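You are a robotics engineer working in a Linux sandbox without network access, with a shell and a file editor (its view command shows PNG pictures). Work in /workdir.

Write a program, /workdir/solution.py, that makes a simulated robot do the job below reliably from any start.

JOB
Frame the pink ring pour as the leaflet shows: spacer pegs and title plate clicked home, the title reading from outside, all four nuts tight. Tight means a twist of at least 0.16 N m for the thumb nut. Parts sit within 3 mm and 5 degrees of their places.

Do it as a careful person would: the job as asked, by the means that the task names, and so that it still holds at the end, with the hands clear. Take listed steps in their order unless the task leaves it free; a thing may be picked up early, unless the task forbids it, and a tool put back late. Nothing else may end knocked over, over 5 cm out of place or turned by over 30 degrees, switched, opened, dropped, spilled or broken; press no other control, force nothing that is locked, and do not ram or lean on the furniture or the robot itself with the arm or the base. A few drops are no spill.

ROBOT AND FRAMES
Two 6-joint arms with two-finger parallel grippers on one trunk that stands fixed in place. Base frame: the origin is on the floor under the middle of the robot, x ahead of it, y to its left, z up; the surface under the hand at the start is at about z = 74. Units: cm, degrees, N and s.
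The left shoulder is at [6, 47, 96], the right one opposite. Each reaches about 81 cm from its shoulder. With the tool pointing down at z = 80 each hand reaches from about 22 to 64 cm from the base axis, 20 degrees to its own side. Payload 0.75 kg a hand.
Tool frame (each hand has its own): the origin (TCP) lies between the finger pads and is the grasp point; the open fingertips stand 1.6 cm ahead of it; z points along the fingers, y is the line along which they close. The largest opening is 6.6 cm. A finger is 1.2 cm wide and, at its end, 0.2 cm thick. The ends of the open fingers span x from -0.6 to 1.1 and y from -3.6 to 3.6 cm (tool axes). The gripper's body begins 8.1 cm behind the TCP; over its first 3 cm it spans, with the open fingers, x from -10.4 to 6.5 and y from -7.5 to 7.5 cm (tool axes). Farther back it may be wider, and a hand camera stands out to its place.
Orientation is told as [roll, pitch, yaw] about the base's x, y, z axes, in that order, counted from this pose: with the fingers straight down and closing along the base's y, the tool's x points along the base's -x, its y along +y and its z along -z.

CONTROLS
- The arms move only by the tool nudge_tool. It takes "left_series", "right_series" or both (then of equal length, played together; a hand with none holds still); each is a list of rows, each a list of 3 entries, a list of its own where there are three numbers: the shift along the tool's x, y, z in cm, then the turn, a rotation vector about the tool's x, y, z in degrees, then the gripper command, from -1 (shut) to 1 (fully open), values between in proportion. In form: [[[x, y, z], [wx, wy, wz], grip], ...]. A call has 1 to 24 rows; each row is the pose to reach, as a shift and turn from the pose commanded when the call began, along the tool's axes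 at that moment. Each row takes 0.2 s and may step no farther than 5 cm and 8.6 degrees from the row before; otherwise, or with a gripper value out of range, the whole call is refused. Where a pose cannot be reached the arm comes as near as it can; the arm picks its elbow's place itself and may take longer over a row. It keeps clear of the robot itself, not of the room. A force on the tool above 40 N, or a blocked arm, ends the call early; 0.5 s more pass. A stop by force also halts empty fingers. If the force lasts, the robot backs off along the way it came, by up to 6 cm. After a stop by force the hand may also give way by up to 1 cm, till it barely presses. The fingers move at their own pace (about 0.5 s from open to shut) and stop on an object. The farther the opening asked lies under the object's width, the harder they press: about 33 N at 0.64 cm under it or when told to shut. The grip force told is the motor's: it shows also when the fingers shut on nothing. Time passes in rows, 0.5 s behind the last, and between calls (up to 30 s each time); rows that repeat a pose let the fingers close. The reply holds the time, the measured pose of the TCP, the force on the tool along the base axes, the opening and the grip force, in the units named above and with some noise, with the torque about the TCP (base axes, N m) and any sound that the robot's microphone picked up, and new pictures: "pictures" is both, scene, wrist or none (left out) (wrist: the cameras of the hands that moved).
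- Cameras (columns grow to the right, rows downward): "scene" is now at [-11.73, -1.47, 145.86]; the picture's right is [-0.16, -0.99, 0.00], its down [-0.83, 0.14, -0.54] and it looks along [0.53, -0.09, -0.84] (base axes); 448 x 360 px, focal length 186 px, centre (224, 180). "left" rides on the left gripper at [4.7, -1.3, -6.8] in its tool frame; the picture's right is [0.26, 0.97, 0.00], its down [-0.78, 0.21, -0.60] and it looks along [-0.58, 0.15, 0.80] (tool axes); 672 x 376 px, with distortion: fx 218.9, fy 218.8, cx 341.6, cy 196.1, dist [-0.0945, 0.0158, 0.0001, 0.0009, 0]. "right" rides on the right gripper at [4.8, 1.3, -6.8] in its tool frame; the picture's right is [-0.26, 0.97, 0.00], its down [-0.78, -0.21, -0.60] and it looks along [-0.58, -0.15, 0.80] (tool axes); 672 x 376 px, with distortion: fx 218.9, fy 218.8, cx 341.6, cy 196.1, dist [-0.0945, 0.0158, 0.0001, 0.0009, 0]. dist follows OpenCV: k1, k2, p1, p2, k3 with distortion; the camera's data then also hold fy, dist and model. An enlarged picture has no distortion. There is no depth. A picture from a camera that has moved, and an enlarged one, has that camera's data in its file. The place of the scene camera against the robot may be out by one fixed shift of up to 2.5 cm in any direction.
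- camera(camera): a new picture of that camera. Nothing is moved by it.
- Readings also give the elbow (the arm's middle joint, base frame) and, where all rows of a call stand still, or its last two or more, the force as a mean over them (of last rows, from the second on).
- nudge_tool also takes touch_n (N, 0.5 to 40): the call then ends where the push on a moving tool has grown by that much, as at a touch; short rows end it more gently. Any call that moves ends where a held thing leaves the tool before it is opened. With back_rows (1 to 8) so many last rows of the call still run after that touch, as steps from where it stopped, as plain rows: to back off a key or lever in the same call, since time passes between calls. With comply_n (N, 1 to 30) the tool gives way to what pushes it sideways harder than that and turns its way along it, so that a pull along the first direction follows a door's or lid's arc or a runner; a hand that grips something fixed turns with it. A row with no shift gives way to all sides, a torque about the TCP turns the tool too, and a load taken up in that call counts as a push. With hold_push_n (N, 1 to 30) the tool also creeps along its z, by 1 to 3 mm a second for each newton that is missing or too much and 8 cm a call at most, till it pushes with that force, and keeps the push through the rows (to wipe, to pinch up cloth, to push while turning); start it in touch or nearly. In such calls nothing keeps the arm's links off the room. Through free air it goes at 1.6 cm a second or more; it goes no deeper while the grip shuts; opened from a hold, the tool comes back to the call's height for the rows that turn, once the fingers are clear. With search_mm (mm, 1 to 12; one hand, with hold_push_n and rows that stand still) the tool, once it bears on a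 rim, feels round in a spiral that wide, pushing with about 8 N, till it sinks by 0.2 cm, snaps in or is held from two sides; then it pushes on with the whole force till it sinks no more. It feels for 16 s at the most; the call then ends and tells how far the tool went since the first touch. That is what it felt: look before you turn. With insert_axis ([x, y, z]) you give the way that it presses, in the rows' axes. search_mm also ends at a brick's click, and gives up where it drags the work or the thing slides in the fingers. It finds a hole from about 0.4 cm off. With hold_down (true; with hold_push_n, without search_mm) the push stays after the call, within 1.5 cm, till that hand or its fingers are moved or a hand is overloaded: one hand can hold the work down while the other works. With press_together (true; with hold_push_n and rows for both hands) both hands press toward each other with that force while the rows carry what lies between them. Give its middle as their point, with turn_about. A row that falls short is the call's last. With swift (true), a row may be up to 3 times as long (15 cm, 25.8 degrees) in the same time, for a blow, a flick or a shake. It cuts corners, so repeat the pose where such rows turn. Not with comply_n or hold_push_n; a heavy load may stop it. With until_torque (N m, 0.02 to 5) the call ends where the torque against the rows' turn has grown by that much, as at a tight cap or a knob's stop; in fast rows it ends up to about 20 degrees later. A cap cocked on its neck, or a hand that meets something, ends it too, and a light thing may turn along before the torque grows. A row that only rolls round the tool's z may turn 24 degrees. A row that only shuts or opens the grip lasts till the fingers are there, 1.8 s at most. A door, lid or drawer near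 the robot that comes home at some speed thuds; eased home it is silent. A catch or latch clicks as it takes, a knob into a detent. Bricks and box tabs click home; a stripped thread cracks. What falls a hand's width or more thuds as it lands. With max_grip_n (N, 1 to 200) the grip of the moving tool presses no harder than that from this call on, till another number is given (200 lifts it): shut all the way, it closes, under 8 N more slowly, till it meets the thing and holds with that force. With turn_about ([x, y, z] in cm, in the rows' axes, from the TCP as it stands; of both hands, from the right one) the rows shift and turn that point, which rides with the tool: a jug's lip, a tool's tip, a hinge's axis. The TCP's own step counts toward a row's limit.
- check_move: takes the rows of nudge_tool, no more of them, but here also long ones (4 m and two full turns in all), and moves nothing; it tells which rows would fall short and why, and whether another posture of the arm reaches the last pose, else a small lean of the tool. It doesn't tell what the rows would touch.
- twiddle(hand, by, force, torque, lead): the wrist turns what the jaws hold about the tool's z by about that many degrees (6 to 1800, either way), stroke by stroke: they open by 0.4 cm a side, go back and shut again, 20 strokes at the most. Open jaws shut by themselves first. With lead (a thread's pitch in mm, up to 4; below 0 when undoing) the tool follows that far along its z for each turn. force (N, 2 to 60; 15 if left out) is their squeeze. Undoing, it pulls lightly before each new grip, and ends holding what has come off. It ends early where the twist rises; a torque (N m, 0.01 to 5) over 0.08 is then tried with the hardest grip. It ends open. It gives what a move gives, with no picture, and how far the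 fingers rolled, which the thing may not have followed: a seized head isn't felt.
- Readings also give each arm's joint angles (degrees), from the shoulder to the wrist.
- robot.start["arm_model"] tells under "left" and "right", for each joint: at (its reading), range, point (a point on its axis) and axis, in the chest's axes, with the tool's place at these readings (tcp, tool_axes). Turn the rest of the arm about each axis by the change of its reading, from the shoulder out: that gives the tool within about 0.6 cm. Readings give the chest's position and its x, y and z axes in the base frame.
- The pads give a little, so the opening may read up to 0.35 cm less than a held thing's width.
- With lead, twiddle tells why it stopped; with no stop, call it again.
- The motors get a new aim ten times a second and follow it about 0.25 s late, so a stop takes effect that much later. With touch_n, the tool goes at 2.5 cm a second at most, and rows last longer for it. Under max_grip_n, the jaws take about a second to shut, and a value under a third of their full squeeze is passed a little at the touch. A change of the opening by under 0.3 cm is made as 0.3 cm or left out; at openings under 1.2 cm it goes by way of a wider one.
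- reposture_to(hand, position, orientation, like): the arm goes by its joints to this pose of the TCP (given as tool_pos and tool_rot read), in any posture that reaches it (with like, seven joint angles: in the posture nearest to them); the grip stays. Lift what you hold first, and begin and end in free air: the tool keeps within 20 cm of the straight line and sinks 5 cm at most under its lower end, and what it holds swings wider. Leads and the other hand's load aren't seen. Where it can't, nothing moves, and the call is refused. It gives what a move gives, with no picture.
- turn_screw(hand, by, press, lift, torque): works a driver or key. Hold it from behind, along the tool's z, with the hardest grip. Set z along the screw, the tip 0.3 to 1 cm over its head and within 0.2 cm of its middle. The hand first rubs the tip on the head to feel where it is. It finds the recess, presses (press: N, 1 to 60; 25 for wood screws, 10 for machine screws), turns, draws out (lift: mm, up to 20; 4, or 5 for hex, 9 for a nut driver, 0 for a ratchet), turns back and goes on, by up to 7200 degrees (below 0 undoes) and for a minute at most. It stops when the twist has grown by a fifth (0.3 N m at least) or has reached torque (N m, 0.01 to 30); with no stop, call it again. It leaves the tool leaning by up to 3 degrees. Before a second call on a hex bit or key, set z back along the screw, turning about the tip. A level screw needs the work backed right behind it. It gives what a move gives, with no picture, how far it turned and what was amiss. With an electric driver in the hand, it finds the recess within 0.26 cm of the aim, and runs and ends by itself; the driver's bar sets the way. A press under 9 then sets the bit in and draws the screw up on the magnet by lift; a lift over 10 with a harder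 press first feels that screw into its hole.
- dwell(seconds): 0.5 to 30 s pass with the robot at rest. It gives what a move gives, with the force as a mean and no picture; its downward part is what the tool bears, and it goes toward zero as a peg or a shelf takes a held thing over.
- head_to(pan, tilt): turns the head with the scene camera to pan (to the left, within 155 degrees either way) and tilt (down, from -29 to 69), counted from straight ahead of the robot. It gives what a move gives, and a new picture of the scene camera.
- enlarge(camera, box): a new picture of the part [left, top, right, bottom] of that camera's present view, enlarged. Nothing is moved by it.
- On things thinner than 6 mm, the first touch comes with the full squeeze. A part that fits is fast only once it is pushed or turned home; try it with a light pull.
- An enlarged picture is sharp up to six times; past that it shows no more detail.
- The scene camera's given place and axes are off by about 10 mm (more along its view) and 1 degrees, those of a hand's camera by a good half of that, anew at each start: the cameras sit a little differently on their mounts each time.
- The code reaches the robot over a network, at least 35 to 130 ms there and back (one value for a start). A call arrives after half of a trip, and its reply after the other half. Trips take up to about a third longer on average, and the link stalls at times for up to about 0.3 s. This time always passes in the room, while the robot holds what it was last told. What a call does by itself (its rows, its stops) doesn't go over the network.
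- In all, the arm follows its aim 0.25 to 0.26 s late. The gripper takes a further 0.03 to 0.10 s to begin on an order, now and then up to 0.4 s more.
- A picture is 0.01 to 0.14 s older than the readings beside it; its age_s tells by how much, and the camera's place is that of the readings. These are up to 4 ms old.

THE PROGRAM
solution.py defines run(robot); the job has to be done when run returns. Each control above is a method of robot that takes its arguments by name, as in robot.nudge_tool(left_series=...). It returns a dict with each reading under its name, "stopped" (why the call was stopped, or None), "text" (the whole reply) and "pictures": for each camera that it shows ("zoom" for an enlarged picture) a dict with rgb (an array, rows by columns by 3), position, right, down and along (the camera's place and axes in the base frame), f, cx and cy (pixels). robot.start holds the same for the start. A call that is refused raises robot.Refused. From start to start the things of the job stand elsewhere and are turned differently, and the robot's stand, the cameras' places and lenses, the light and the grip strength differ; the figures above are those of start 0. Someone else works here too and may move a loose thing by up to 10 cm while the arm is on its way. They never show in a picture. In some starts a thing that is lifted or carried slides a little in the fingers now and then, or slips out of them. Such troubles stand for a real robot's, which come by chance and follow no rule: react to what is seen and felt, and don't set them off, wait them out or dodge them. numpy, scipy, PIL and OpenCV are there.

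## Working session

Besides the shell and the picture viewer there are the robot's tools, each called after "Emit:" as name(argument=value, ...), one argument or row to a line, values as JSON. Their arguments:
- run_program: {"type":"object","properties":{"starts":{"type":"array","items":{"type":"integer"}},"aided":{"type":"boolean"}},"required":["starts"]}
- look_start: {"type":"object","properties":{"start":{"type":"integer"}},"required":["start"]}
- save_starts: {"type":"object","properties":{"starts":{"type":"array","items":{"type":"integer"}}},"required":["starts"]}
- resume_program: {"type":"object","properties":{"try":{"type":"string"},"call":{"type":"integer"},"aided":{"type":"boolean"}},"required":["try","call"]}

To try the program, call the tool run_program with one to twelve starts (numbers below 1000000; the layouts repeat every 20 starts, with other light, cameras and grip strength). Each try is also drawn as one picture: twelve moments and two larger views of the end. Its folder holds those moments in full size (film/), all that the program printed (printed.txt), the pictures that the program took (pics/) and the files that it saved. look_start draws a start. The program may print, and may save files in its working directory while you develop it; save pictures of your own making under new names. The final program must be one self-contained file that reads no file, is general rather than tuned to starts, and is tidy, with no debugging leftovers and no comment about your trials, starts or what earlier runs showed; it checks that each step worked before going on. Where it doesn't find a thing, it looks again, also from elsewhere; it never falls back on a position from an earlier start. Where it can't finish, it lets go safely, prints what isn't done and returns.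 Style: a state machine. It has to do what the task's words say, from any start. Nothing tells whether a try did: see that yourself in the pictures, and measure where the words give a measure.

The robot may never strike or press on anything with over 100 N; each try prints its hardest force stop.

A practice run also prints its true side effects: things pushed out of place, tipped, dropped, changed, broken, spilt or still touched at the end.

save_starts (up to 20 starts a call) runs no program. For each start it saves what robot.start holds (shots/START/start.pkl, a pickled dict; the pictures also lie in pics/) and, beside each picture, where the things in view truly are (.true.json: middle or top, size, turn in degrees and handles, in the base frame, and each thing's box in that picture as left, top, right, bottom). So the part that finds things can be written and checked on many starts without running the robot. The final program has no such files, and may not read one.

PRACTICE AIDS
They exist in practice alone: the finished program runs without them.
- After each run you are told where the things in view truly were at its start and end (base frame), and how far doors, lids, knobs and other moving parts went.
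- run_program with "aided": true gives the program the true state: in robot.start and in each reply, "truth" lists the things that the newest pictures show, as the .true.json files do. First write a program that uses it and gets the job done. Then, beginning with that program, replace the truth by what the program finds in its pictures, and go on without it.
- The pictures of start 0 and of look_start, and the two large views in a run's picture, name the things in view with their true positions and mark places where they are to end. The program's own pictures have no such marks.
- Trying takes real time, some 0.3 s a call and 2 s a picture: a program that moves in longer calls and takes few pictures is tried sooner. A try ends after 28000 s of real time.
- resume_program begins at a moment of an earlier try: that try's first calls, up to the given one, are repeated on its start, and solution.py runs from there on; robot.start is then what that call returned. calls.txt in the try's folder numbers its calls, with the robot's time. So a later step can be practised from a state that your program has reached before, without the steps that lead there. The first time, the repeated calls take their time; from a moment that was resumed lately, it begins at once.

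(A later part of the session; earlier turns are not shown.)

```bash
cd /workdir; cat src/c_arm.py src/e_survey.py
```

```text
# ---------------------------------------------------------------------------- arms

LIMITS = np.array([[-170, 170], [-100, 67], [21, 174], [-170, 170], [-100, 122], [-170, 170]])
FRICTION = np.array([0.21, 0.72, 0.33, 0.08, 0.08, 0.18])
STIFFNESS = np.array([350.0, 370, 350, 90, 100, 90])  # N cm for each degree
UPPER_ARM, FOREARM, HAND = np.array([6.0, 0, 30]), 30.0, 20.0
MOUNTS = {"left": twist([4.755, -1.262, -6.769, -31.163, -23.97, 72.403]),
          "right": twist([4.755, 1.244, -6.756, -25.679, -33.346, 100.768])}
WIDEST = 6.6
TIP = np.array([0.25, 0.0, 1.6])
FINGER = np.array([(x, y, z) for z, xs, ys in ((1.65, (-0.3, 0.85), (0, 0.2)), (-4.0, (-2.5, 2.5), (0.5, 2.5)),
                                                (-5.5, (-2.9, 2.9), (0.65, 2.8)), (-7.3, (-2.1, 2.1), (0.7, 2.8)))
                   for x in xs for y in ys])
SLIDE = Box((-2.1, -7.6, -10.2), (2.1, 7.6, -7.3))
HOUSING = Box((-10.5, -3.5, -24), (7, 3.5, -6.5))
MOTOR = np.array([(-10.4, 0, -10.3), (-10.4, 0, -16.3)])  # the second point: with the hand drawn back


def hand_solids(width):
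    return [Hull((FINGER + [0, width / 2, 0]) * [1, side, 1]) for side in (-1, 1)] + [SLIDE]


def hand_points(width):
    """Points on the hand's surface: its fingers, their slide, the camera and the motor."""
    points = []
    for z in (1.6, 1.1, 0.5, -0.2, -1, -1.8, -2.6, -3.3, -4):
        share = (1.65 - z) / 5.65
        for x in np.linspace(-0.3 - 2.2 * share, 0.85 + 1.65 * share, 3 + int(4 * share)):
            points += [(x, side * (width / 2 + y), z) for side in (-1, 1) for y in (0.5 * share, 0.2 + 2.3 * share)]
    for xs, ys, z in (((-2.1, 0, 2.1), np.linspace(-7.6, 7.6, 13), -7.3), ((4, 5.2, 6.5), np.linspace(-3, 3, 6), -6.5),
                      ((-10.4, -8, -6), (-2, 0, 2), -10.3)):
        points += [(x, y, z) for x in xs for y in ys]
    return np.array(points)


def holding(point, spin=0.0, tilt=0.0):
    """The tool pose that has its fingertips round a point, leaning about the line along which they close."""
    R = rot_z(spin) @ rot_y(-tilt) @ TOOL_DOWN
    return pose(R, point - R @ TIP)


class Arm:
    """One arm, moved in true poses: its joints' zero errors, sag and friction are made up for."""

    def __init__(self, robot, name):
        self.robot, self.name, self.side = robot, name, 1 if name == "right" else -1
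        self.shoulder = np.array([6.0, -47.0 * self.side, 96.0])
        self.offsets, self.mount = np.zeros(6), MOUNTS[name]
        self.play, self.trim, self.brace = np.zeros((3, 6))
        self.grip, self.aim, self.synced, self.heard = 1.0, None, False, []
        self._read(robot.start)
        self.goal = self.tool()

    # kinematics

    def _chain(self, q):
        swing = rot_z(self.side * q[0])
        elbow = self.shoulder + swing @ rot_y(q[1]) @ UPPER_ARM
        forearm = swing @ rot_y(q[1] + q[2])
        roll = forearm @ rot_z(self.side * q[3])
        return elbow, elbow + FOREARM * forearm[:, 2], forearm, roll, roll @ rot_y(q[4]) @ rot_z(self.side * q[5])

    def forward(self, q):
        _, wrist, _, _, R = self._chain(q)
        return pose(R, wrist + HAND * R[:, 2])

    def backward(self, T, flipped=False):
        """The joints for a tool pose. Beyond its reach the arm points at the pose, stretched out."""
        wrist = T[:3, 3] - HAND * T[:3, 2] - self.shoulder
        upper, crook = np.linalg.norm(UPPER_ARM), np.arctan2(UPPER_ARM[0], UPPER_ARM[2])
        bend = np.arccos(np.clip((wrist @ wrist - upper ** 2 - FOREARM ** 2) / (2 * upper * FOREARM), -1, 1))
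        lift = (np.arctan2(np.hypot(wrist[0], wrist[1]), wrist[2]) - crook
                - np.arctan2(FOREARM * np.sin(bend), upper + FOREARM * np.cos(bend)))
        lift, elbow = np.degrees([lift, bend + crook])
        M, f = (rot_z(heading(wrist)) @ rot_y(lift + elbow)).T @ T[:3, :3], -1 if flipped else 1
        return np.array([self.side * heading(wrist), lift, elbow, self.side * heading(f * M[:2, 2]),
                         f * tilt_of(M), self.side * heading([-f * M[2, 0], f * M[2, 1]])])

    def joints_for(self, T):
        return self.backward(T) - self.offsets

    def slack(self, T):
        """How many degrees the joint nearest its limit has left at a true pose; below 0 it is out of reach."""
        true = self.backward(T)
        q = true - self.offsets
        x, _, z = apply(T, MOTOR).min(0)
        off_body = 8 * min(T[0, 3] - 10 * T[0, 2] - 24, max(x - 21, z - 87.5))
        return min((q - LIMITS[:, 0]).min(), (LIMITS[:, 1] - q).min(), true[2] - LIMITS[2, 0], q[4] - 12, off_body)

    def strain(self, T):
        """How awkward it is for this arm to come to a pose from a little way back."""
        slack = self.slack(T)
        if slack < 4:
            return np.inf
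        q = self.joints_for(T @ shift(z=-6))
        if (q < LIMITS[:, 0]).any() or (q > LIMITS[:, 1]).any():
            return np.inf
        return max(25 - slack, 0) / 10 + (self.backward(T)[5] / 120) ** 2

    def stretch(self, T):
        """A cost for working far from the shoulder."""
        return max(np.hypot(*(T[:3, 3] - HAND * T[:3, 2] - self.shoulder)[:2]) - 52, 0) / 4

    def _sag(self, q):
        elbow, wrist, forearm, roll, R = self._chain(q)

        def load(arm, axis):
            return np.cross(arm, -UP) @ axis / 30

        pitch, hand, camera = forearm[:, 1], 10 * R[:, 2], 5 * R[:, 0]
        return np.array([0, 0.54 + load(0.9 * (elbow - self.shoulder), pitch),
                         0.2 + load(0.45 * (wrist - elbow) + 0.5 * hand, pitch),
                         load(1.4 * hand - 0.3 * camera, self.side * forearm[:, 2]),
                         load(0.4 * hand - 0.5 * camera, roll[:, 1]) - 0.06, load(0.5 * camera, self.side * R[:, 2])])

    # readings

    def _read(self, reply):
        name = self.name
        R = Rotation.from_euler("xyz", reply[name + "_tool_rot"], degrees=True).as_matrix() @ TOOL_DOWN
        self.joints = self.backward(pose(R, reply[name + "_tool_pos"]))
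        self.width, self.force = reply[name + "_width"], np.array(reply[name + "_contact_force"])
        self.stopped, self.text = reply.get("stopped"), reply.get("text", "")
        self.heard += re.findall(r"heard: (.*)", self.text)

    def call(self, control, **arguments):
        reply = getattr(self.robot, control)(**arguments)
        self._read(reply)
        return reply

    def tool(self):
        return self.forward(self.joints + self.offsets)

    def place_camera(self, picture):
        """Give a picture of this hand its true camera pose, and the fingers that stand in its view."""
        picture.joints = self.backward(picture.told @ inverse(MOUNTS[self.name]))
        picture.tool = self.forward(picture.joints + self.offsets)
        picture.camera = picture.tool @ self.mount
        picture.blockers = [(hand_solids(picture.width), picture.tool)]
        return picture

    def _picture(self, data):
        picture = Picture(data)
        picture.width = self.width
        return self.place_camera(picture)

    def look(self):
        return self._picture(self.robot.camera(camera=self.name)["pictures"][self.name])

    def look_closer(self, wide, point, size):
        """An enlarged picture that shows about `size` cm around a point of the present view `wide`."""
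        rows, columns = wide.rgb.shape[:2]
        half = np.clip(size / 2 * wide.focal[0] / np.linalg.norm(point - wide.camera[:3, 3]), 32, rows / 2)
        half = np.array([half * 1.3, half])
        centre = np.clip(wide.pixels(point), half, [columns, rows] - half)
        box = [int(v) for v in np.r_[centre - half, centre + half]]
        return self._picture(self.robot.enlarge(camera=self.name, box=box)["pictures"]["zoom"])

    # motion

    def _command(self, q):
        return self.forward(q - self._sag(q) + FRICTION * self.play + self.trim + self.brace)

    def resync(self):
        """In free air: give the motors an aim whose value is known, at the place where the arm is."""
        self.trim[:], self.brace[:], self.goal = 0, 0, self.tool()
        self.aim = self._command(self.joints)
        angles = Rotation.from_matrix(self.aim[:3, :3] @ TOOL_DOWN).as_euler("xyz", degrees=True)
        self.call("reposture_to", hand=self.name, position=self.aim[:3, 3].tolist(), orientation=angles.tolist(),
                  like=np.insert(self.joints, 2, 0).tolist())
        self.synced = True

    def lose_aim(self):
        """After a stop the robot aims at about the pose that it reads."""
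        self.trim[:], self.play[:], self.brace[:] = 0, 0, 0
        self.goal, self.aim, self.synced = self.tool(), self.forward(self.joints), False

    def _check(self):
        if self.stopped or "out of reach" in self.text:
            self.lose_aim()
            raise Setback(f"the {self.name} arm was stopped: {self.stopped or 'out of reach'}")

    def send(self, aims):
        """Play a list of commanded poses."""
        steps = []
        for aim in aims:
            last = steps[-1] if steps else self.aim
            change = twist_of(inverse(last) @ aim)
            n = int(max(np.linalg.norm(change[:3]) / 4.8, np.linalg.norm(change[3:]) / 8.3)) + 1
            steps += [between(last, aim, (i + 1) / n) for i in range(n)]
        for first in range(0, len(steps), 24):
            batch = steps[first:first + 24]
            changes = [twist_of(inverse(self.aim) @ aim) for aim in batch]
            rows = [[change[:3].tolist(), change[3:].tolist(), self.grip] for change in changes]
            self.call("nudge_tool", **{self.name + "_series": rows})
            self.aim = batch[-1]
            self._check()

    def follow(self, path, rest=0, wobbles=None):
        """Go through a list of true poses, one for each row, and stay at the last for `rest` more rows."""
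        aims, before = [], self.joints_for(self.goal)
        for i, T in enumerate(path):
            q = self.joints_for(T)
            self.play = np.clip(self.play + (q - before) / 0.15, -1, 1)
            aims.append(self._command(q + wobbles[i] if wobbles else q))
            before = q
        self.goal = path[-1]
        self.send(aims + aims[-1:] * rest)

    def line(self, goal, step=2.5, swing=6.0):
        change = twist_of(inverse(self.goal) @ goal)
        n = int(max(np.linalg.norm(change[:3]) / step, np.linalg.norm(change[3:]) / swing)) + 1
        return [between(self.goal, goal, (i + 1) / n) for i in range(n)]

    def move(self, goal, step=2.5, rest=0):
        """Go straight to a true pose."""
        self.follow(self.line(goal, step), rest)

    def _slopes(self, point):
        """How a point of the tool moves, in cm for each degree of each joint."""
        q = self.joints + self.offsets
        here = apply(self.forward(q), point)
        return np.stack([apply(self.forward(q + 0.1 * axis), point) - here for axis in np.eye(6)], 1) / 0.1

    def _steer(self, point, miss, spin):
        """Trim the aim against a miss of a point of the tool. It uses the wrist, which barely sticks."""
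        slopes, change = self._slopes(point), np.zeros(6)
        error = self.joints_for(self.goal)[0] - self.joints[0]
        change[0] = error * (abs(error) > 0.25)
        change[3:5] = np.linalg.lstsq(slopes[:, 3:5], miss - slopes @ change, rcond=0.2)[0]
        spin -= turn_of(self.forward(self.joints + self.offsets + change) @ inverse(self.tool()))[2]
        change[5] = self.side * spin / min(self.goal[2, 2], -0.5)
        self.play = np.where(abs(change) > 0.08, np.sign(change), self.play)
        self.trim = np.clip(self.trim + 0.8 * change, -2.5, 2.5)

    def line_up(self, goal, point=TIP, axis=UP, tolerance=0.06, spin_tolerance=1.5):
        """Come down an axis to a pose in small steps, steering a point of the tool. Tells how far above it ended.

        The arm never goes back up, so the friction in its big joints keeps its direction.
        """
        lift = (apply(self.goal, point) - apply(goal, point)) @ axis
        for _ in range(10):
            miss = apply(goal, point) - apply(self.tool(), point)
            above, spin = -miss @ axis, turn_of(goal @ inverse(self.tool()))[2]
            miss += above * axis
            on_line = np.linalg.norm(miss) < tolerance and abs(spin) < spin_tolerance
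            if (on_line and above < 0.12) or lift < -0.8:
                break
            if above > 0.12:
                lift -= min(above, max(0.3, above / 2))
            if not on_line:
                self._steer(point, miss, spin)
            self.follow([shift(*lift * axis) @ goal], rest=2)
        return (apply(self.tool(), point) - apply(goal, point)) @ axis

    def relax(self):
        """Aim the big joints at where they are, so that they do not creep on."""
        self.trim += self.joints_for(self.goal) - self.joints
        self.trim[:3], self.play[:3], self.goal = 0, 0, self.tool()
        self.follow([self.goal])

    def shift_by_wrist(self, point, miss):
        self._steer(point, miss, 0)
        self.follow([self.goal], rest=1)

    def rub(self, radius, sink):
        """Sink slowly while the wrist rubs the fingertips to and fro, along the lines of a seven-pointed star."""
        slopes = np.linalg.pinv(self._slopes(TIP)[:2, 3:5], 0.2)
        star = [np.zeros(2)] + [rot_z(154 * k)[:2, 0] * radius for k in range(7)] + [np.zeros(2)]
        offsets = [a + share * (b - a) for a, b in zip(star, star[1:]) for share in (0.4, 0.8, 1)]
        wobbles = [np.r_[0, 0, 0, slopes @ offset, 2 * radius * np.sin(np.pi * (i + 1) / 4)]
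                   for i, offset in enumerate(offsets)]
        self.follow([shift(z=-sink * (i + 1) / 24) @ self.goal for i in range(24)], wobbles=wobbles)

    def wrist_roll(self):
        return self.side * self.joints[5]

    def roll_to(self, angle, pace=23.0, **options):
        """Turn the hand about its own axis, toward an angle of the last joint. Tells whether the torque ended that."""
        angle = np.clip(angle - self.wrist_roll(), -24 * pace, 24 * pace)
        angles = np.linspace(0, angle, int(np.ceil(abs(angle) / pace - 1e-6)) + 1).tolist()[1:] or [0.0]
        self.call("nudge_tool", **{self.name + "_series": [[[0, 0, 0], [0, 0, a], self.grip] for a in angles]}, **options)
        self.aim, self.goal = (T @ flat(0, 0, 0, angles[-1]) for T in (self.aim, self.goal))
        if "torque" in (self.stopped or ""):
            self.lose_aim()
            return True
        self._check()
        return False

    def push(self, force, point=TIP, rest=2):
        """Wind the joints up so that a point of the tool pushes with a force (base axes) without tilting the hand."""
        before, after = self.brace, np.degrees(self._slopes(point)).T @ force / STIFFNESS
        aims, rows = [], int(abs(after - before).max() / 0.5) + 1
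        for share in np.linspace(0, 1, rows + 1)[1:]:
            self.brace = before + share * (after - before)
            aims.append(self._command(self.joints_for(self.goal)))
        self.send(aims + aims[-1:] * rest)

    def travel(self, goal, height, rest=0, step=3.5):
        """Rise to `height`, swing round the shoulder to above the goal, and come down to it."""
        start = self.goal
        top = max(height, min(start[2, 3], goal[2, 3]))
        a, b = (shift(z=max(top - T[2, 3], 0)) @ T for T in (start, goal))
        qa, qb = self.backward(a), self.backward(b)
        n = int(max(np.linalg.norm(a[:3, 3] - b[:3, 3]) / step, abs(qa - qb).max() / (2.1 * step))) + 2
        path = self.line(a, 0.8 * step)
        for share in np.linspace(0, 1, n + 1)[1:]:
            T = self.forward(qa + share * (qb - qa))
            T[2, 3] = max(T[2, 3], a[2, 3] + share * (b[2, 3] - a[2, 3]))
            path.append(T)
        n = int(np.linalg.norm(b[:3, 3] - goal[:3, 3]) / (0.7 * step)) + 1
        path += [between(b, goal, (i + 1) / n) for i in range(n)]
        self.trim[:] = 0
        self.follow(path, rest)

    def set_opening(self, width):
        """The fingers go to this opening during the next move."""
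        self.grip = float(np.clip(2 * width / WIDEST - 1, -1, 1))

    def open_to(self, width):
        self.set_opening(width)
        self.send([self.aim] * 2)

    def withdraw(self, way=5.5):
        """Draw the fingers straight back, into free air."""
        self.move(self.goal @ shift(z=-way), 1.2, rest=3)
        if not self.synced:
            self.resync()

    def park(self):
        goal = pose(rot_z(10 * self.side) @ TOOL_DOWN, self.shoulder + [20, 0, 6])
        if distance(self.goal, goal) > 1:
            self.travel(goal, 88, step=4.5)


# ---------------------------------------------------------------------------- finding the way around

TABLE_GUESS = 74.0
HEAD_AIMS = ((0, 50), (0, 42), (12, 50), (-12, 50))


class Overview:
    """The head camera. Its true pose is taken from its view of the frame back."""

    def __init__(self, robot):
        self.robot, self.correction, self.wide = robot, np.eye(4), None

    def look(self, T, low, high):
        """An enlarged picture of a level patch, given by its corners in the axes of T."""
        self.wide.camera = self.correction @ self.wide.told
        pixels = self.wide.pixels(apply(T, [(x, y, 0) for x in (low[0], high[0]) for y in (low[1], high[1])]))
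        box = np.clip([pixels.min(0), pixels.max(0) + 1], 0, self.wide.rgb.shape[1::-1]).astype(int).ravel()
        picture = Picture(self.robot.enlarge(camera="scene", box=box.tolist())["pictures"]["zoom"])
        picture.camera = self.correction @ picture.told
        return picture

    def find_back(self):
        """Look for a dark square on lighter ground. Gives the frame back's pose as this camera has it."""
        self.wide = Picture(self.robot.camera(camera="scene")["pictures"]["scene"])
        z = TABLE_GUESS + 1.7
        grid = np.stack(np.meshgrid(np.arange(20.0, 80), np.arange(-45.0, 46), [z], indexing="ij"), -1)[:, :, 0]
        light = np.log(self.wide.colours(grid).mean(-1) + 5)
        contrast = (cv2.blur(light, (29, 29)) - cv2.blur(light, (21, 21)))[12:-12, 12:-12]
        middle = grid[12:-12, 12:-12][np.unravel_index(contrast.argmax(), contrast.shape)]
        picture = self.look(flat(*middle), (-18, -18), (20, 18))
        fit = best_back(picture, flat(*middle), 30, (0, -5, 5, -12, 12))
        if fit.quality < 0.7:
            raise Setback("the frame back is not to be seen")
        return fit.pose


def best_back(picture, guess, reach, yaws):
    """Fit the bare frame back, freely in space, from a few first guesses.

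    Its near side and its shadow make edges close together, so the best fit is also tried from a little way off.
    """
    freedom, fits = (3, 3, 3, 5, 5, 5), []
    for yaw in yaws:
        start = slide_to_edges(picture, BACK, guess @ flat(0, 0, 0, yaw), reach, keep_level=False)
        fits.append(Fit([picture], BACK, start, freedom, (12, 8, 5, 3, 2, 2)))
        if fits[-1].quality > 0.88:
            break
    for x, y in ((0.3, 0), (0.55, 0), (-0.3, 0), (0, 0.3), (0, -0.3)):
        if best_fit(fits).quality < 0.92:
            fits.append(Fit([picture], BACK, best_fit(fits).pose @ shift(x, y), freedom, (4, 3, 2, 2)))
    return best_fit(fits)


class Calibration:
    """Finds the joints' zero errors, the hand cameras' seats and the frame back's pose from pictures of it."""

    VIEWS = 9
    SPREAD = np.array([3.0] * 6 + [0.5] * 3 + [0.6] * 3)
    NOISE = np.diag(np.array([0.06] * 3 + [0.15] * 3) ** 2)

    def __init__(self, arms, back):
        self.arms, self.views = arms, []
        self.first = np.r_[back[:2, 3], TABLE_GUESS + 1.7, yaw_of(back)]
        self.errors, self.back = np.zeros(28), flat(*self.first)

    def viewpoints(self, arm):
        """Reachable poses from which the hand sees the frame back, as unlike each other as they can be."""
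        rng, centre, poses = np.random.default_rng(0), self.back[:3, 3], []
        outward = heading(centre - arm.shoulder)
        while len(poses) < 150:
            R = (lean(outward + rng.uniform(-50, 50), rng.choice([0, 0, 15, 30]))
                 @ rot_z(outward / 2 + rng.uniform(-80, 80)) @ TOOL_DOWN)
            sight = R @ [-0.4, 0, 0.92]
            T = pose(R, centre + [*rng.uniform(-6, 6, 2), 0] + sight / sight[2] * rng.uniform(11, 19))
            if arm.slack(T) > 8:
                poses.append(T)
        joints = np.array([arm.backward(T) for T in poses]) / [8, 15, 25, 20, 20, 50]
        chosen = [int(np.argmax([T[2, 3] - tilt_of(T @ pose(TOOL_DOWN)) for T in poses]))]
        while len(chosen) < self.VIEWS:
            chosen.append(int(np.linalg.norm(joints[:, None] - joints[chosen], axis=2).min(1).argmax()))
        return [poses[i] for i in chosen[:1] + sorted(chosen[1:], key=lambda i: joints[i, 5])]

    def learn(self, arm):
        """Tells how many pictures could be used."""
        used = 0
        for goal in self.viewpoints(arm):
            arm.travel(goal, 0, rest=3)
            picture = arm.look()
            fit = best_back(picture, self.back, 64 if used == 0 else 30, (0, -4, 4, -8, 8))
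            if fit.quality > 0.65 and fit.count > 80:
                weight = np.linalg.inv(np.linalg.cholesky(fit.spread + self.NOISE))
                self.views.append((arm, picture.joints, inverse(picture.camera) @ fit.pose, weight))
                self.solve()
                arm.goal, used = arm.tool(), used + 1
        return used

    def _take(self, errors):
        for arm, own in zip(self.arms, errors[:24].reshape(2, 12)):
            arm.offsets, arm.mount = own[:6].copy(), MOUNTS[arm.name] @ twist(own[6:])
        self.errors, self.back = errors, flat(*(self.first + errors[24:]))

    def _misses(self, errors):
        self._take(errors)
        misses = [weight @ twist_of(inverse(self.back) @ arm.forward(joints + arm.offsets) @ arm.mount @ seen)
                  for arm, joints, seen, weight in self.views]
        return np.concatenate(misses + [errors / np.r_[self.SPREAD, self.SPREAD, 2, 2, 1, 2]])

    def solve(self):
        self._take(least_squares(self._misses, self.errors, loss="soft_l1", f_scale=2.5, max_nfev=12).x)
```

```bash
cd /workdir; cat src/g_bench.py src/h_hands.py
```

```text
# ---------------------------------------------------------------------------- what lies where

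PIVOT, SWEEP = (1.4, 1.3), 15.6  # where on the board the frame can be turned, and the radius that this takes


class Bench:
    """What is known of the work board: the frame, which of its seats are filled, and the loose things."""

    def __init__(self, overview, back, seen_back):
        self.overview = overview
        self.home = self.back = self.seen_back = back
        self.filled, self.loose = [], []
        overview.correction = back @ inverse(seen_back)
        self.board = back @ shift(z=-BACK_HEIGHT)
        self._find_board()

    def _fit_board(self, pictures, freedom, least):
        """The board's pose, if it is found, from at least so many guesses round where it was."""
        fits = []
        for x, y in sorted(np.ndindex(9, 9), key=lambda step: np.hypot(step[0] - 4, step[1] - 4)):
            guess = self.board @ shift(2.5 * (x - 4), 2.5 * (y - 4))
            fits.append(Fit(pictures, BOARD + RACKS, guess, freedom, (16, 12, 8, 5, 3, 2), [(SLAB, self.back)]))
            best = best_fit(fits)
            if best.quality > 0.6 and len(fits) >= least:
                return best.pose
        return None

    def _find_board(self):
        """Fit the board. Being wide, it also tells the head camera's slant better than the frame back does."""
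        pictures = self._tiles()
        board = self._fit_board(pictures, (3, 3, 1, 2, 2, 3), 1)
        if board is not None:
            guess = slide_to_edges(pictures[1], BACK, board @ levelled(inverse(board) @ self.back, BACK_HEIGHT), 12)
            change = self.back @ inverse(Fit(pictures, BACK, guess, (2, 2, 0.01, 0.01, 0.01, 3)).pose)
            self.board = levelled(change @ board, self.board[2, 3])
            self.overview.correction = change @ self.overview.correction

    def _tiles(self):
        return [self.overview.look(self.board @ shift(z=1), (-21, y - 17), (17, y + 17)) for y in (-31, 0, 31)]

    def frame(self):
        """The shape of the frame as far as it is built."""
        parts = [SEATS[i] for i in self.filled]
        hidden = PAINTING_SEAT in parts
        return SLAB + STUDS + ([] if hidden else GROMMETS) + [
            solid.placed(seat.pose) for seat in parts if not (hidden and seat.kind is PEGS) for solid in seat.kind.shape]

    def open_seats(self, seats):
        return [seat for seat in seats if SEATS.index(seat) not in self.filled]

    def fill(self, seat):
        self.filled.append(SEATS.index(seat))

    def ground(self):
        return [(BOARD + TABLE, self.board), (SLAB, self.back)]

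    def obstacles(self, but=None):
        return ([(RACKS + BARS + LEAFLET, self.board), (self.frame()[len(SLAB):], self.back)]
                + [thing.solid() for thing in self.loose if thing is not but])

    def screens(self, but=None):
        """What may hide a thing from a camera."""
        return [(RACKS, self.board), (self.frame(), self.back)] + [
            thing.solid() for thing in self.loose if thing is not but and not thing.kind.small]

    def station(self, yaw):
        """The frame's pose on the spot where it can be turned."""
        return flat(*apply(self.board, (*PIVOT, BACK_HEIGHT)), yaw)

    def drawn_out(self, station, azimuth, farthest):
        """The frame's pose when it is drawn from a station in some direction, as far as there is room."""
        rim = np.array([(x, y, -0.7) for x in np.linspace(-11, 11, 23) for y in np.linspace(-11, 11, 23)
                        if max(abs(x), abs(y)) > 10.9])
        poses = [shift(*rot_z(azimuth) @ [way, 0, 0]) @ station for way in range(farthest + 1)]
        others = [(RACKS + BARS, self.board)] + [thing.solid() for thing in self.loose
                                                 if self.sweep_gap(thing.kind, thing.pose) > 0.1]
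        rims = np.array([apply(T, rim) for T in poses])
        blocked = (least_gap(rims, others) < 0.9) | (apply(inverse(self.board), rims)[..., 0].min(1) < BOARD[0].low[0])
        return poses[max(np.r_[blocked, True].argmax() - 1, 0)]

    def sweep_gap(self, kind, T):
        return np.hypot(*(apply(T, kind.footprint) - self.station(0)[:3, 3])[:, :2].T).min() - SWEEP

    def free_spots(self, thing):
        """Level places on the board for a thing, clear of the other things and of the turning frame."""
        kind = thing.kind
        yaws = (0,) if len(kind.turns) > 2 else range(0, 360 // len(kind.turns), 45)
        spots = [self.board @ flat(x, y, kind.rest, yaw)
                 for x in np.arange(-16.4, 9, 2.4) for y in np.arange(-35, 36, 1.5) for yaw in yaws]
        feet = np.array([apply(T, kind.footprint) for T in spots])
        local = apply(inverse(self.board), feet)[..., :2]
        inside = (local > BOARD[0].low[:2] + 0.6) & (local < BOARD[0].high[:2] - 0.6)
        clear = least_gap(feet, self.obstacles(thing) + [(SLAB, self.back), (SLAB, self.home)]) > 1.3
        return [T for T, free in zip(spots, inside.all((1, 2)) & clear) if free and self.sweep_gap(kind, T) > 1]

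    def watch(self, arm=None, others=()):
        """Find the frame with the head's camera: first where it was, then farther and farther off.

        Gives the picture, or None if the frame is not to be seen in it.
        """
        picture = self.overview.look(shift(*self.back[:3, 3]), (-16, -17), (20, 17))
        picture.blockers = [(hand_solids(arm.width) + [HOUSING], arm.tool())] if arm else []
        shape, freedom = self.frame(), (1.5, 1.5, 0.02, 0.1, 0.1, 3)
        best = Fit([picture], shape, self.back, freedom, others=others)
        tries = [(0.76, 24, yaw) for yaw in (0, -5, 5, -12, 12)] + [(0.6, 130, yaw) for yaw in range(-42, 43, 7)]
        for enough, reach, yaw in tries:
            if best.quality < enough:
                guess = slide_to_edges(picture, shape, self.back @ flat(0, 0, 0, yaw), reach, others)
                best = max(best, Fit([picture], shape, guess, freedom, others=others),
                           key=lambda fit: fit.quality * (fit.count > 100))
        if best.quality < 0.55 or best.count <= 100:
            return None
        self.back = self.seen_back = levelled(best.pose, self.home[2, 3])
        return picture

    def locate(self, arm, wide, others=()):
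        """Find where the frame is for a hand, in its picture. Gives the head's pictures of it, tied to that view."""
        picture, shape = self.watch(arm, others), self.frame()
        fits = [Fit([wide], shape, guess, (0.3, 0.3, 0.1, 0.3, 0.3, 0.6), others=others)
                for guess in (self.back, slide_to_edges(wide, shape, self.back, 14, others))]
        fits = [fit for fit in fits if fit.quality > 0.45 and near(fit.pose, self.back, 0.6 if picture else 2, 2.5)]
        self.seen_back = best_fit(fits).pose if fits else self.back
        if picture is None:
            return []
        picture.camera = self.seen_back @ inverse(self.back) @ picture.camera
        return [picture]

    def things(self, kind):
        return [thing for thing in self.loose if thing.kind is kind]

    def spot_things(self, pictures):
        """The loose things in some pictures, as far as seats are open for them."""
        built, found = [(self.frame()[len(SLAB):], self.back)], []
        if self.open_seats([PAINTING_SEAT]):
            found += find_painting(pictures, self.board, built)
        if self.open_seats(LOWER_SEATS + UPPER_SEATS):
            found += find_rails(pictures, self.board, [(RACKS, self.board), (self.frame(), self.back)]
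                                + [thing.solid() for thing in found])
        hiding = built + [thing.solid() for thing in found]
        for thing in Map(pictures, self.board, 1.0, hiding).small_things(self.back, self.open_seats(NUT_SEATS)):
            if self.is_over_frame(thing):
                picture = facing(pictures, thing.pose)
                thing.pose[:3, 3] = picture.on_level(picture.pixels(thing.pose[:3, 3]), thing.pose[2, 3] + BACK_HEIGHT)
            found.append(thing)
        return [thing for thing in found if any(seat.kind is thing.kind for seat in self.open_seats(SEATS))]

    def spot_on_frame(self, pictures):
        """The small things that lie on top of the frame, away from its studs."""
        found = Map(pictures, self.board, BACK_HEIGHT + RAIL_HEIGHT + 1, ()).small_things(self.back)
        return [thing for thing in found if self.is_over_frame(thing)
                and all(distance(thing.pose, self.back @ seat.pose) > 1.2 for seat in NUT_SEATS)]

    def is_over_frame(self, thing):
        return abs(apply(inverse(self.back), thing.pose[:3, 3])[:2]).max() < 11

    def is_new(self, thing):
        return all(distance(thing.pose, other.pose) > 1.9 for other in self.things(thing.kind))

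    def survey(self):
        """Find the frame and the board, and list the loose things, with the head's camera."""
        if self.watch() is None:
            raise Setback("the frame is not to be seen")
        pictures = self._tiles()
        board = self._fit_board(pictures, (3, 3, 0.02, 0.1, 0.1, 3), 9)
        if board is not None:
            self.board = levelled(board, self.board[2, 3])
        self.loose = [thing for thing in self.loose if thing.remembered]
        self.loose += list(filter(self.is_new, self.spot_things(pictures)))


# ---------------------------------------------------------------------------- taking and setting down

CARRY_HEIGHT = 85.5


class Way:
    """How an arm takes a thing and where it brings it: a tool pose, and the pose of the thing at the end."""

    def __init__(self, cost, arm, thing, width, pick, target):
        self.cost, self.arm, self.thing, self.width, self.pick, self.target = cost, arm, thing, width, pick, target


def cheapest(ways):
    return min(filter(None, ways), key=lambda way: way.cost, default=None)


class Hands:
    """The skills that all parts need: choosing a grip, taking a part, and bringing it over its place.

    One hand works at a time. `arm` is that one, `thing` what it holds, and `held` that thing's pose in the tool.
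    `failures` are tool poses at which something went wrong, so that the next try is made in another way.
    """

    def __init__(self, arms, bench):
        self.arms, self.bench, self.arm = arms, bench, arms[0]
        self.thing, self.held, self.failures = None, None, []

    # choosing

    def doubt(self, T):
        """A cost for the failures at or near a tool pose."""
        tip = T @ shift(*TIP)
        return sum(1 + 3 * (angle_between(T, F) < 35) for F in self.failures if distance(tip, F @ shift(*TIP)) < 2.5)

    @contextmanager
    def trying(self, T):
        """Count a setback in what follows as a failure at this tool pose."""
        self.failures.append(T)
        yield
        self.failures.pop()

    def costs(self, arm, tools, width, thing):
        """The cost of each of some tool poses: awkward joints, and fingers close to other things."""
        costs, spare = np.array([arm.strain(T) for T in tools]), thing.kind.spare
        usable = np.flatnonzero(costs < np.inf)
        if len(usable):
            hand = np.r_[hand_points(width + spare), hand_points(width)[:12]]
            points = np.array([apply(tools[i], hand) for i in usable])
            gap = least_gap(points, self.bench.obstacles(thing), spare - 0.3)
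            floor = least_gap(points, self.bench.ground(), 0.3)
            crowding = 12 * (spare - 0.3 - gap) ** 2 + 8 * (0.3 - floor)
            costs[usable] += np.where((gap < -0.15) | (floor < -0.05), np.inf, crowding)
            costs[usable] += [self.doubt(tools[i]) for i in usable]
        return costs

    def way(self, arm, thing, place, holds):
        """The best way for this arm to bring a thing to a place (None: only to take it), if there is one."""
        kind, best = thing.kind, None
        for own_cost, width, hold in sorted(holds, key=lambda hold: hold[0]):
            limit = best.cost if best else np.inf
            if own_cost > limit:
                break
            picks = [thing.pose @ spin @ hold for spin in kind.turns]
            costs = self.costs(arm, picks, width, thing) + [angle_between(arm.goal, T) / 200 for T in picks]
            cost, pick, target = own_cost + costs.min(), picks[costs.argmin()], None
            if place is not None and cost < limit:
                costs = self.costs(arm, [shift(z=0.2) @ place @ spin @ hold for spin in kind.turns], width, thing)
                cost, target = cost + costs.min(), place @ kind.turns[costs.argmin()] @ hold @ inverse(pick) @ thing.pose
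            if cost < limit:
                best = Way(cost, arm, thing, width, pick, target)
        return best

    def best_way(self, thing, place, holds):
        return cheapest(self.way(arm, thing, place, holds) for arm in self.arms)

    def best_spot(self, thing, place=None):
        """Where to put a thing down so that it is out of the way, and easily brought to a place from there."""
        kind, best = thing.kind, (np.inf, None)
        first = self.best_way(thing, None, kind.holds)
        if first is None:
            return best
        arms = [first.arm] + ([] if place is None else [min(self.arms, key=lambda arm: arm.stretch(place @ holding(UP)))])

        def bother(T):
            return sum(np.hypot(*(T[:3, 3] - arm.shoulder)[:2]) ** 4 for arm in arms) / 50 ** 4 + distance(T, thing.pose) / 40

        for tried, spot in enumerate(sorted(self.bench.free_spots(thing), key=bother)[:40]):
            if tried >= 24 // len(kind.turns) + 2 and best[0] < 8:
                break
            there = self.best_way(thing, spot, kind.holds)
            onward = there and self.best_way(Thing(kind, spot), place, kind.mounting)
            if onward and max(there.cost, onward.cost) < best[0]:
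                best = max(there.cost, onward.cost), spot
        return best

    def best_righting(self, thing):
        """The way to where a fallen thing rights itself or, failing that, to where it can be righted from."""
        kind, spots = thing.kind, sorted(self.bench.free_spots(thing), key=lambda T: distance(T, thing.pose))
        spots = spots[:len(spots) // 2 + 1:len(spots) * len(kind.righting[0]) // 64 + 1]

        def way(thing, spots, stage):
            return cheapest(self.best_way(thing, spot @ T, kind.rolling) for spot in spots for T in kind.righting[stage]
                            if stage == 0 or way(Thing(kind, spot @ T), [spot], stage - 1))

        return next(filter(None, (way(thing, spots, stage) for stage in range(len(kind.righting)))), None)

    # looking

    def use(self, arm):
        """Get the other arm out of the way."""
        self.arm = arm
        for other in self.arms:
            if other is not arm:
                other.park()

    def go(self, goal, height=CARRY_HEIGHT):
        self.arm.travel(goal, height if distance(self.arm.goal, goal) > 4 else 0, rest=3)

    def look_from(self, point, away, arms=None):
        """Bring a hand's camera to see a point, with the tool `away` from it."""
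        options = []
        for arm in arms or self.arms:
            outward = heading(point - arm.shoulder)
            for tilt in (0, 12, 24, 36):
                for spin in range(-90, 91, 30):
                    R = lean(outward, tilt) @ rot_z(outward + spin) @ TOOL_DOWN
                    T = pose(R, point - away * R[:, 2])
                    options.append((arm.strain(T) + tilt / 12 + self.doubt(T) + 2 * (arm is not self.arm), arm, T))
        cost, arm, T = min(options, key=lambda option: option[0])
        if cost == np.inf:
            raise Setback("no hand can look there")
        self.use(arm)
        self.go(T)
        return arm.look()

    def view(self, wide, thing):
        if not thing.kind.small:
            return [wide]
        return [wide, self.arm.look_closer(wide, thing.pose[:3, 3], thing.kind.size + 1.5)]

    def inspect(self, thing):
        """Take a close look at a thing, and keep in mind how it lies."""
        wide = self.look_from(thing.pose[:3, 3], 8)
        fit = examine(thing, self.view(wide, thing), self.bench.screens(thing))
        thing.pose, thing.remembered = fit.pose if fit.quality >= SURE else thing.pose, fit.quality >= SURE

    def look_for(self, kinds, point):
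        """Look round a point with a hand, and list the things of some kinds that were not known yet."""
        bench = self.bench
        for arm in self.arms:
            arm.set_opening(WIDEST)
        wide = self.look_from(point, 10)
        for thing in bench.spot_things([wide]) + bench.spot_on_frame([wide]):
            if thing.kind in kinds and bench.is_new(thing):
                fit = examine(thing, self.view(wide, thing), bench.screens())
                if fit.quality >= SURE and bench.is_new(Thing(thing.kind, fit.pose)):
                    bench.loose.append(Thing(thing.kind, fit.pose, True))

    # taking

    def fetch(self, thing, place, holds):
        """Take a thing so that it can be brought to a place. Gives its pose there, or None if no hand can do that."""
        way = self.best_way(thing, place, holds)
        for looks in range(3):
            if way is None:
                break
            self.use(way.arm)
            self.arm.set_opening(min(way.width + thing.kind.spare + 1, WIDEST))
            with self.trying(way.pick):
                self.go(way.pick @ shift(z=-6))
                fit = examine(thing, self.view(self.arm.look(), thing), self.bench.screens(thing))
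                if fit.quality < SURE:
                    thing.remembered = False
                    raise Setback(f"the {thing.kind.name} is not where it was seen")
            thing.pose = fit.pose
            before, way = way, self.best_way(thing, place, holds)
            thing.remembered = way is None
            if way and way.arm is before.arm and (looks == 2 or angle_between(before.pick, way.pick) < 20):
                self.arm.set_opening(way.width + thing.kind.spare)
                if angle_between(before.pick, way.pick) > 8:
                    self.go(way.pick @ shift(z=-4))
                self.grasp(way.pick, way.width, thing.kind.name)
                self.lift(thing, inverse(self.arm.tool()) @ thing.pose, shift(z=2) @ way.pick)
                return way.target
        return None

    def reach_round(self, goal, name):
        self.arm.move(goal @ shift(z=-1.7), 1.2, rest=2)
        if self.arm.line_up(goal, axis=-goal[:3, 2], tolerance=0.12, spin_tolerance=2) > 0.45:
            self.arm.move(goal @ shift(z=-2), 0.8)
            raise Setback(f"the fingers do not get down round the {name}")

    def shut_on(self, width, name):
        self.arm.open_to(0)
        if abs(self.arm.width - width + 0.12) > 0.3:
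            raise Setback(f"the fingers missed the {name}")

    def grasp(self, goal, width, name):
        with self.trying(goal):
            self.reach_round(goal, name)
            self.shut_on(width, name)

    def lift(self, thing, held, goal):
        self.thing, self.held, thing.remembered = thing, held, False
        self.bench.loose.remove(thing)
        self.arm.move(goal, 0.9)

    def check_hold(self, view):
        """See how the thing sits in the fingers. Tells whether it could be seen there."""
        thing, kind = self.thing, self.thing.kind

        def likelihood(fit):
            return fit.quality - np.linalg.norm((fit.pose - thing.pose)[:3, 3]) / 4

        fit = max((Fit(view[-1:] if kind.small else view, kind.shape, thing.pose, kind.held, reaches)
                   for reaches in ((12, 8, 5, 3, 3), (6, 4, 3, 3))), key=likelihood)
        if fit.quality < 0.65:
            fit = max(fit, examine(thing, view, (), 3 * np.array(kind.held)), key=likelihood)
        if fit.quality >= 0.5:
            thing.pose, self.held = fit.pose, inverse(view[0].tool) @ fit.pose
        return fit.quality >= 0.5

    # bringing

    def carry(self, target, height):
        """Carry the thing to a height over its target. Gives the hand's view of it."""
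        clear = CARRY_HEIGHT + (2.5 if self.thing.kind is PAINTINGS else 0)
        self.go(shift(z=height) @ target @ inverse(self.held), clear)
        self.thing.pose = self.arm.tool() @ self.held
        return self.view(self.arm.look(), self.thing)

    def hover(self, place, height):
        """Carry the thing to above a place on the frame, and measure both afresh. Gives the true target and the view."""
        bench = self.bench
        for _ in range(2):
            expected = bench.back
            view = self.carry(expected @ place, height)
            overhead = bench.locate(self.arm, view[0], [self.thing.solid()])
            if near(expected, bench.back, 1.5, 5):
                break
        if not self.check_hold(view if self.thing.kind.small else view + overhead):
            raise Setback(f"the {self.thing.kind.name} is not to be seen in the fingers")
        return bench.seen_back @ place, view

    def height_over(self, target):
        """How far the fingertips are above where they will be when the thing is at its target."""
        return apply(self.arm.tool(), TIP)[2] - apply(target @ inverse(self.held), TIP)[2]

    def bring(self, target, height, step=0.5):
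        """Move the held thing to a height over its target."""
        self.arm.move(shift(z=height) @ target @ inverse(self.held), step, rest=2)

    def line_up(self, target, height, point=(0, 0, 0), spin_tolerance=1.5):
        """Ease the held thing down to a height over its target, with one point of it right over its place."""
        self.bring(target, max(self.height_over(target) - 0.35, height + 0.3))
        self.arm.line_up(shift(z=height) @ target @ inverse(self.held), apply(self.held, point),
                         spin_tolerance=spin_tolerance)

    def feel_down(self, target, until, rubbing):
        """Lower the held thing to a height over its target, and rub it about where it catches. Gives its height."""
        arm, height, stuck = self.arm, self.height_over(target), 0
        while height > until and stuck < 3:
            if rubbing or stuck:
                arm.rub(0.35 + 0.15 * stuck, 0.35)
            else:
                arm.move(shift(z=-0.5) @ arm.goal, 0.2, rest=1)
            before, height = height, self.height_over(target)
            stuck = stuck + 1 if height > before - 0.17 else 0
        return height

    def let_go(self):
        arm, spare = self.arm, self.thing.kind.spare
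        self.thing = None
        if arm.brace.any():
            arm.push(np.zeros(3), rest=0)
        arm.open_to(arm.width + spare + 0.1)
        arm.withdraw()

    def set_down(self, target):
        thing = self.thing
        self.check_hold(self.carry(target, 1.4))
        self.line_up(target, 0.25, spin_tolerance=5)
        self.bring(target, -0.3, 0.25)
        self.let_go()
        thing.pose = target
        self.bench.loose.append(thing)

    def put_down(self):
        """Set the held thing on the nearest free spot that its present hold allows."""
        thing, arm = self.thing, self.arm
        for spot in sorted(self.bench.free_spots(thing), key=lambda T: distance(T, arm.goal) + 9 * arm.stretch(T @ holding(UP))):
            targets = [spot @ spin for spin in thing.kind.turns]
            costs = self.costs(arm, [shift(z=0.2) @ T @ inverse(self.held) for T in targets], arm.width, thing)
            if costs.min() < 5:
                return self.set_down(targets[costs.argmin()])
        raise Setback(f"there is no room for the {thing.kind.name}")
```

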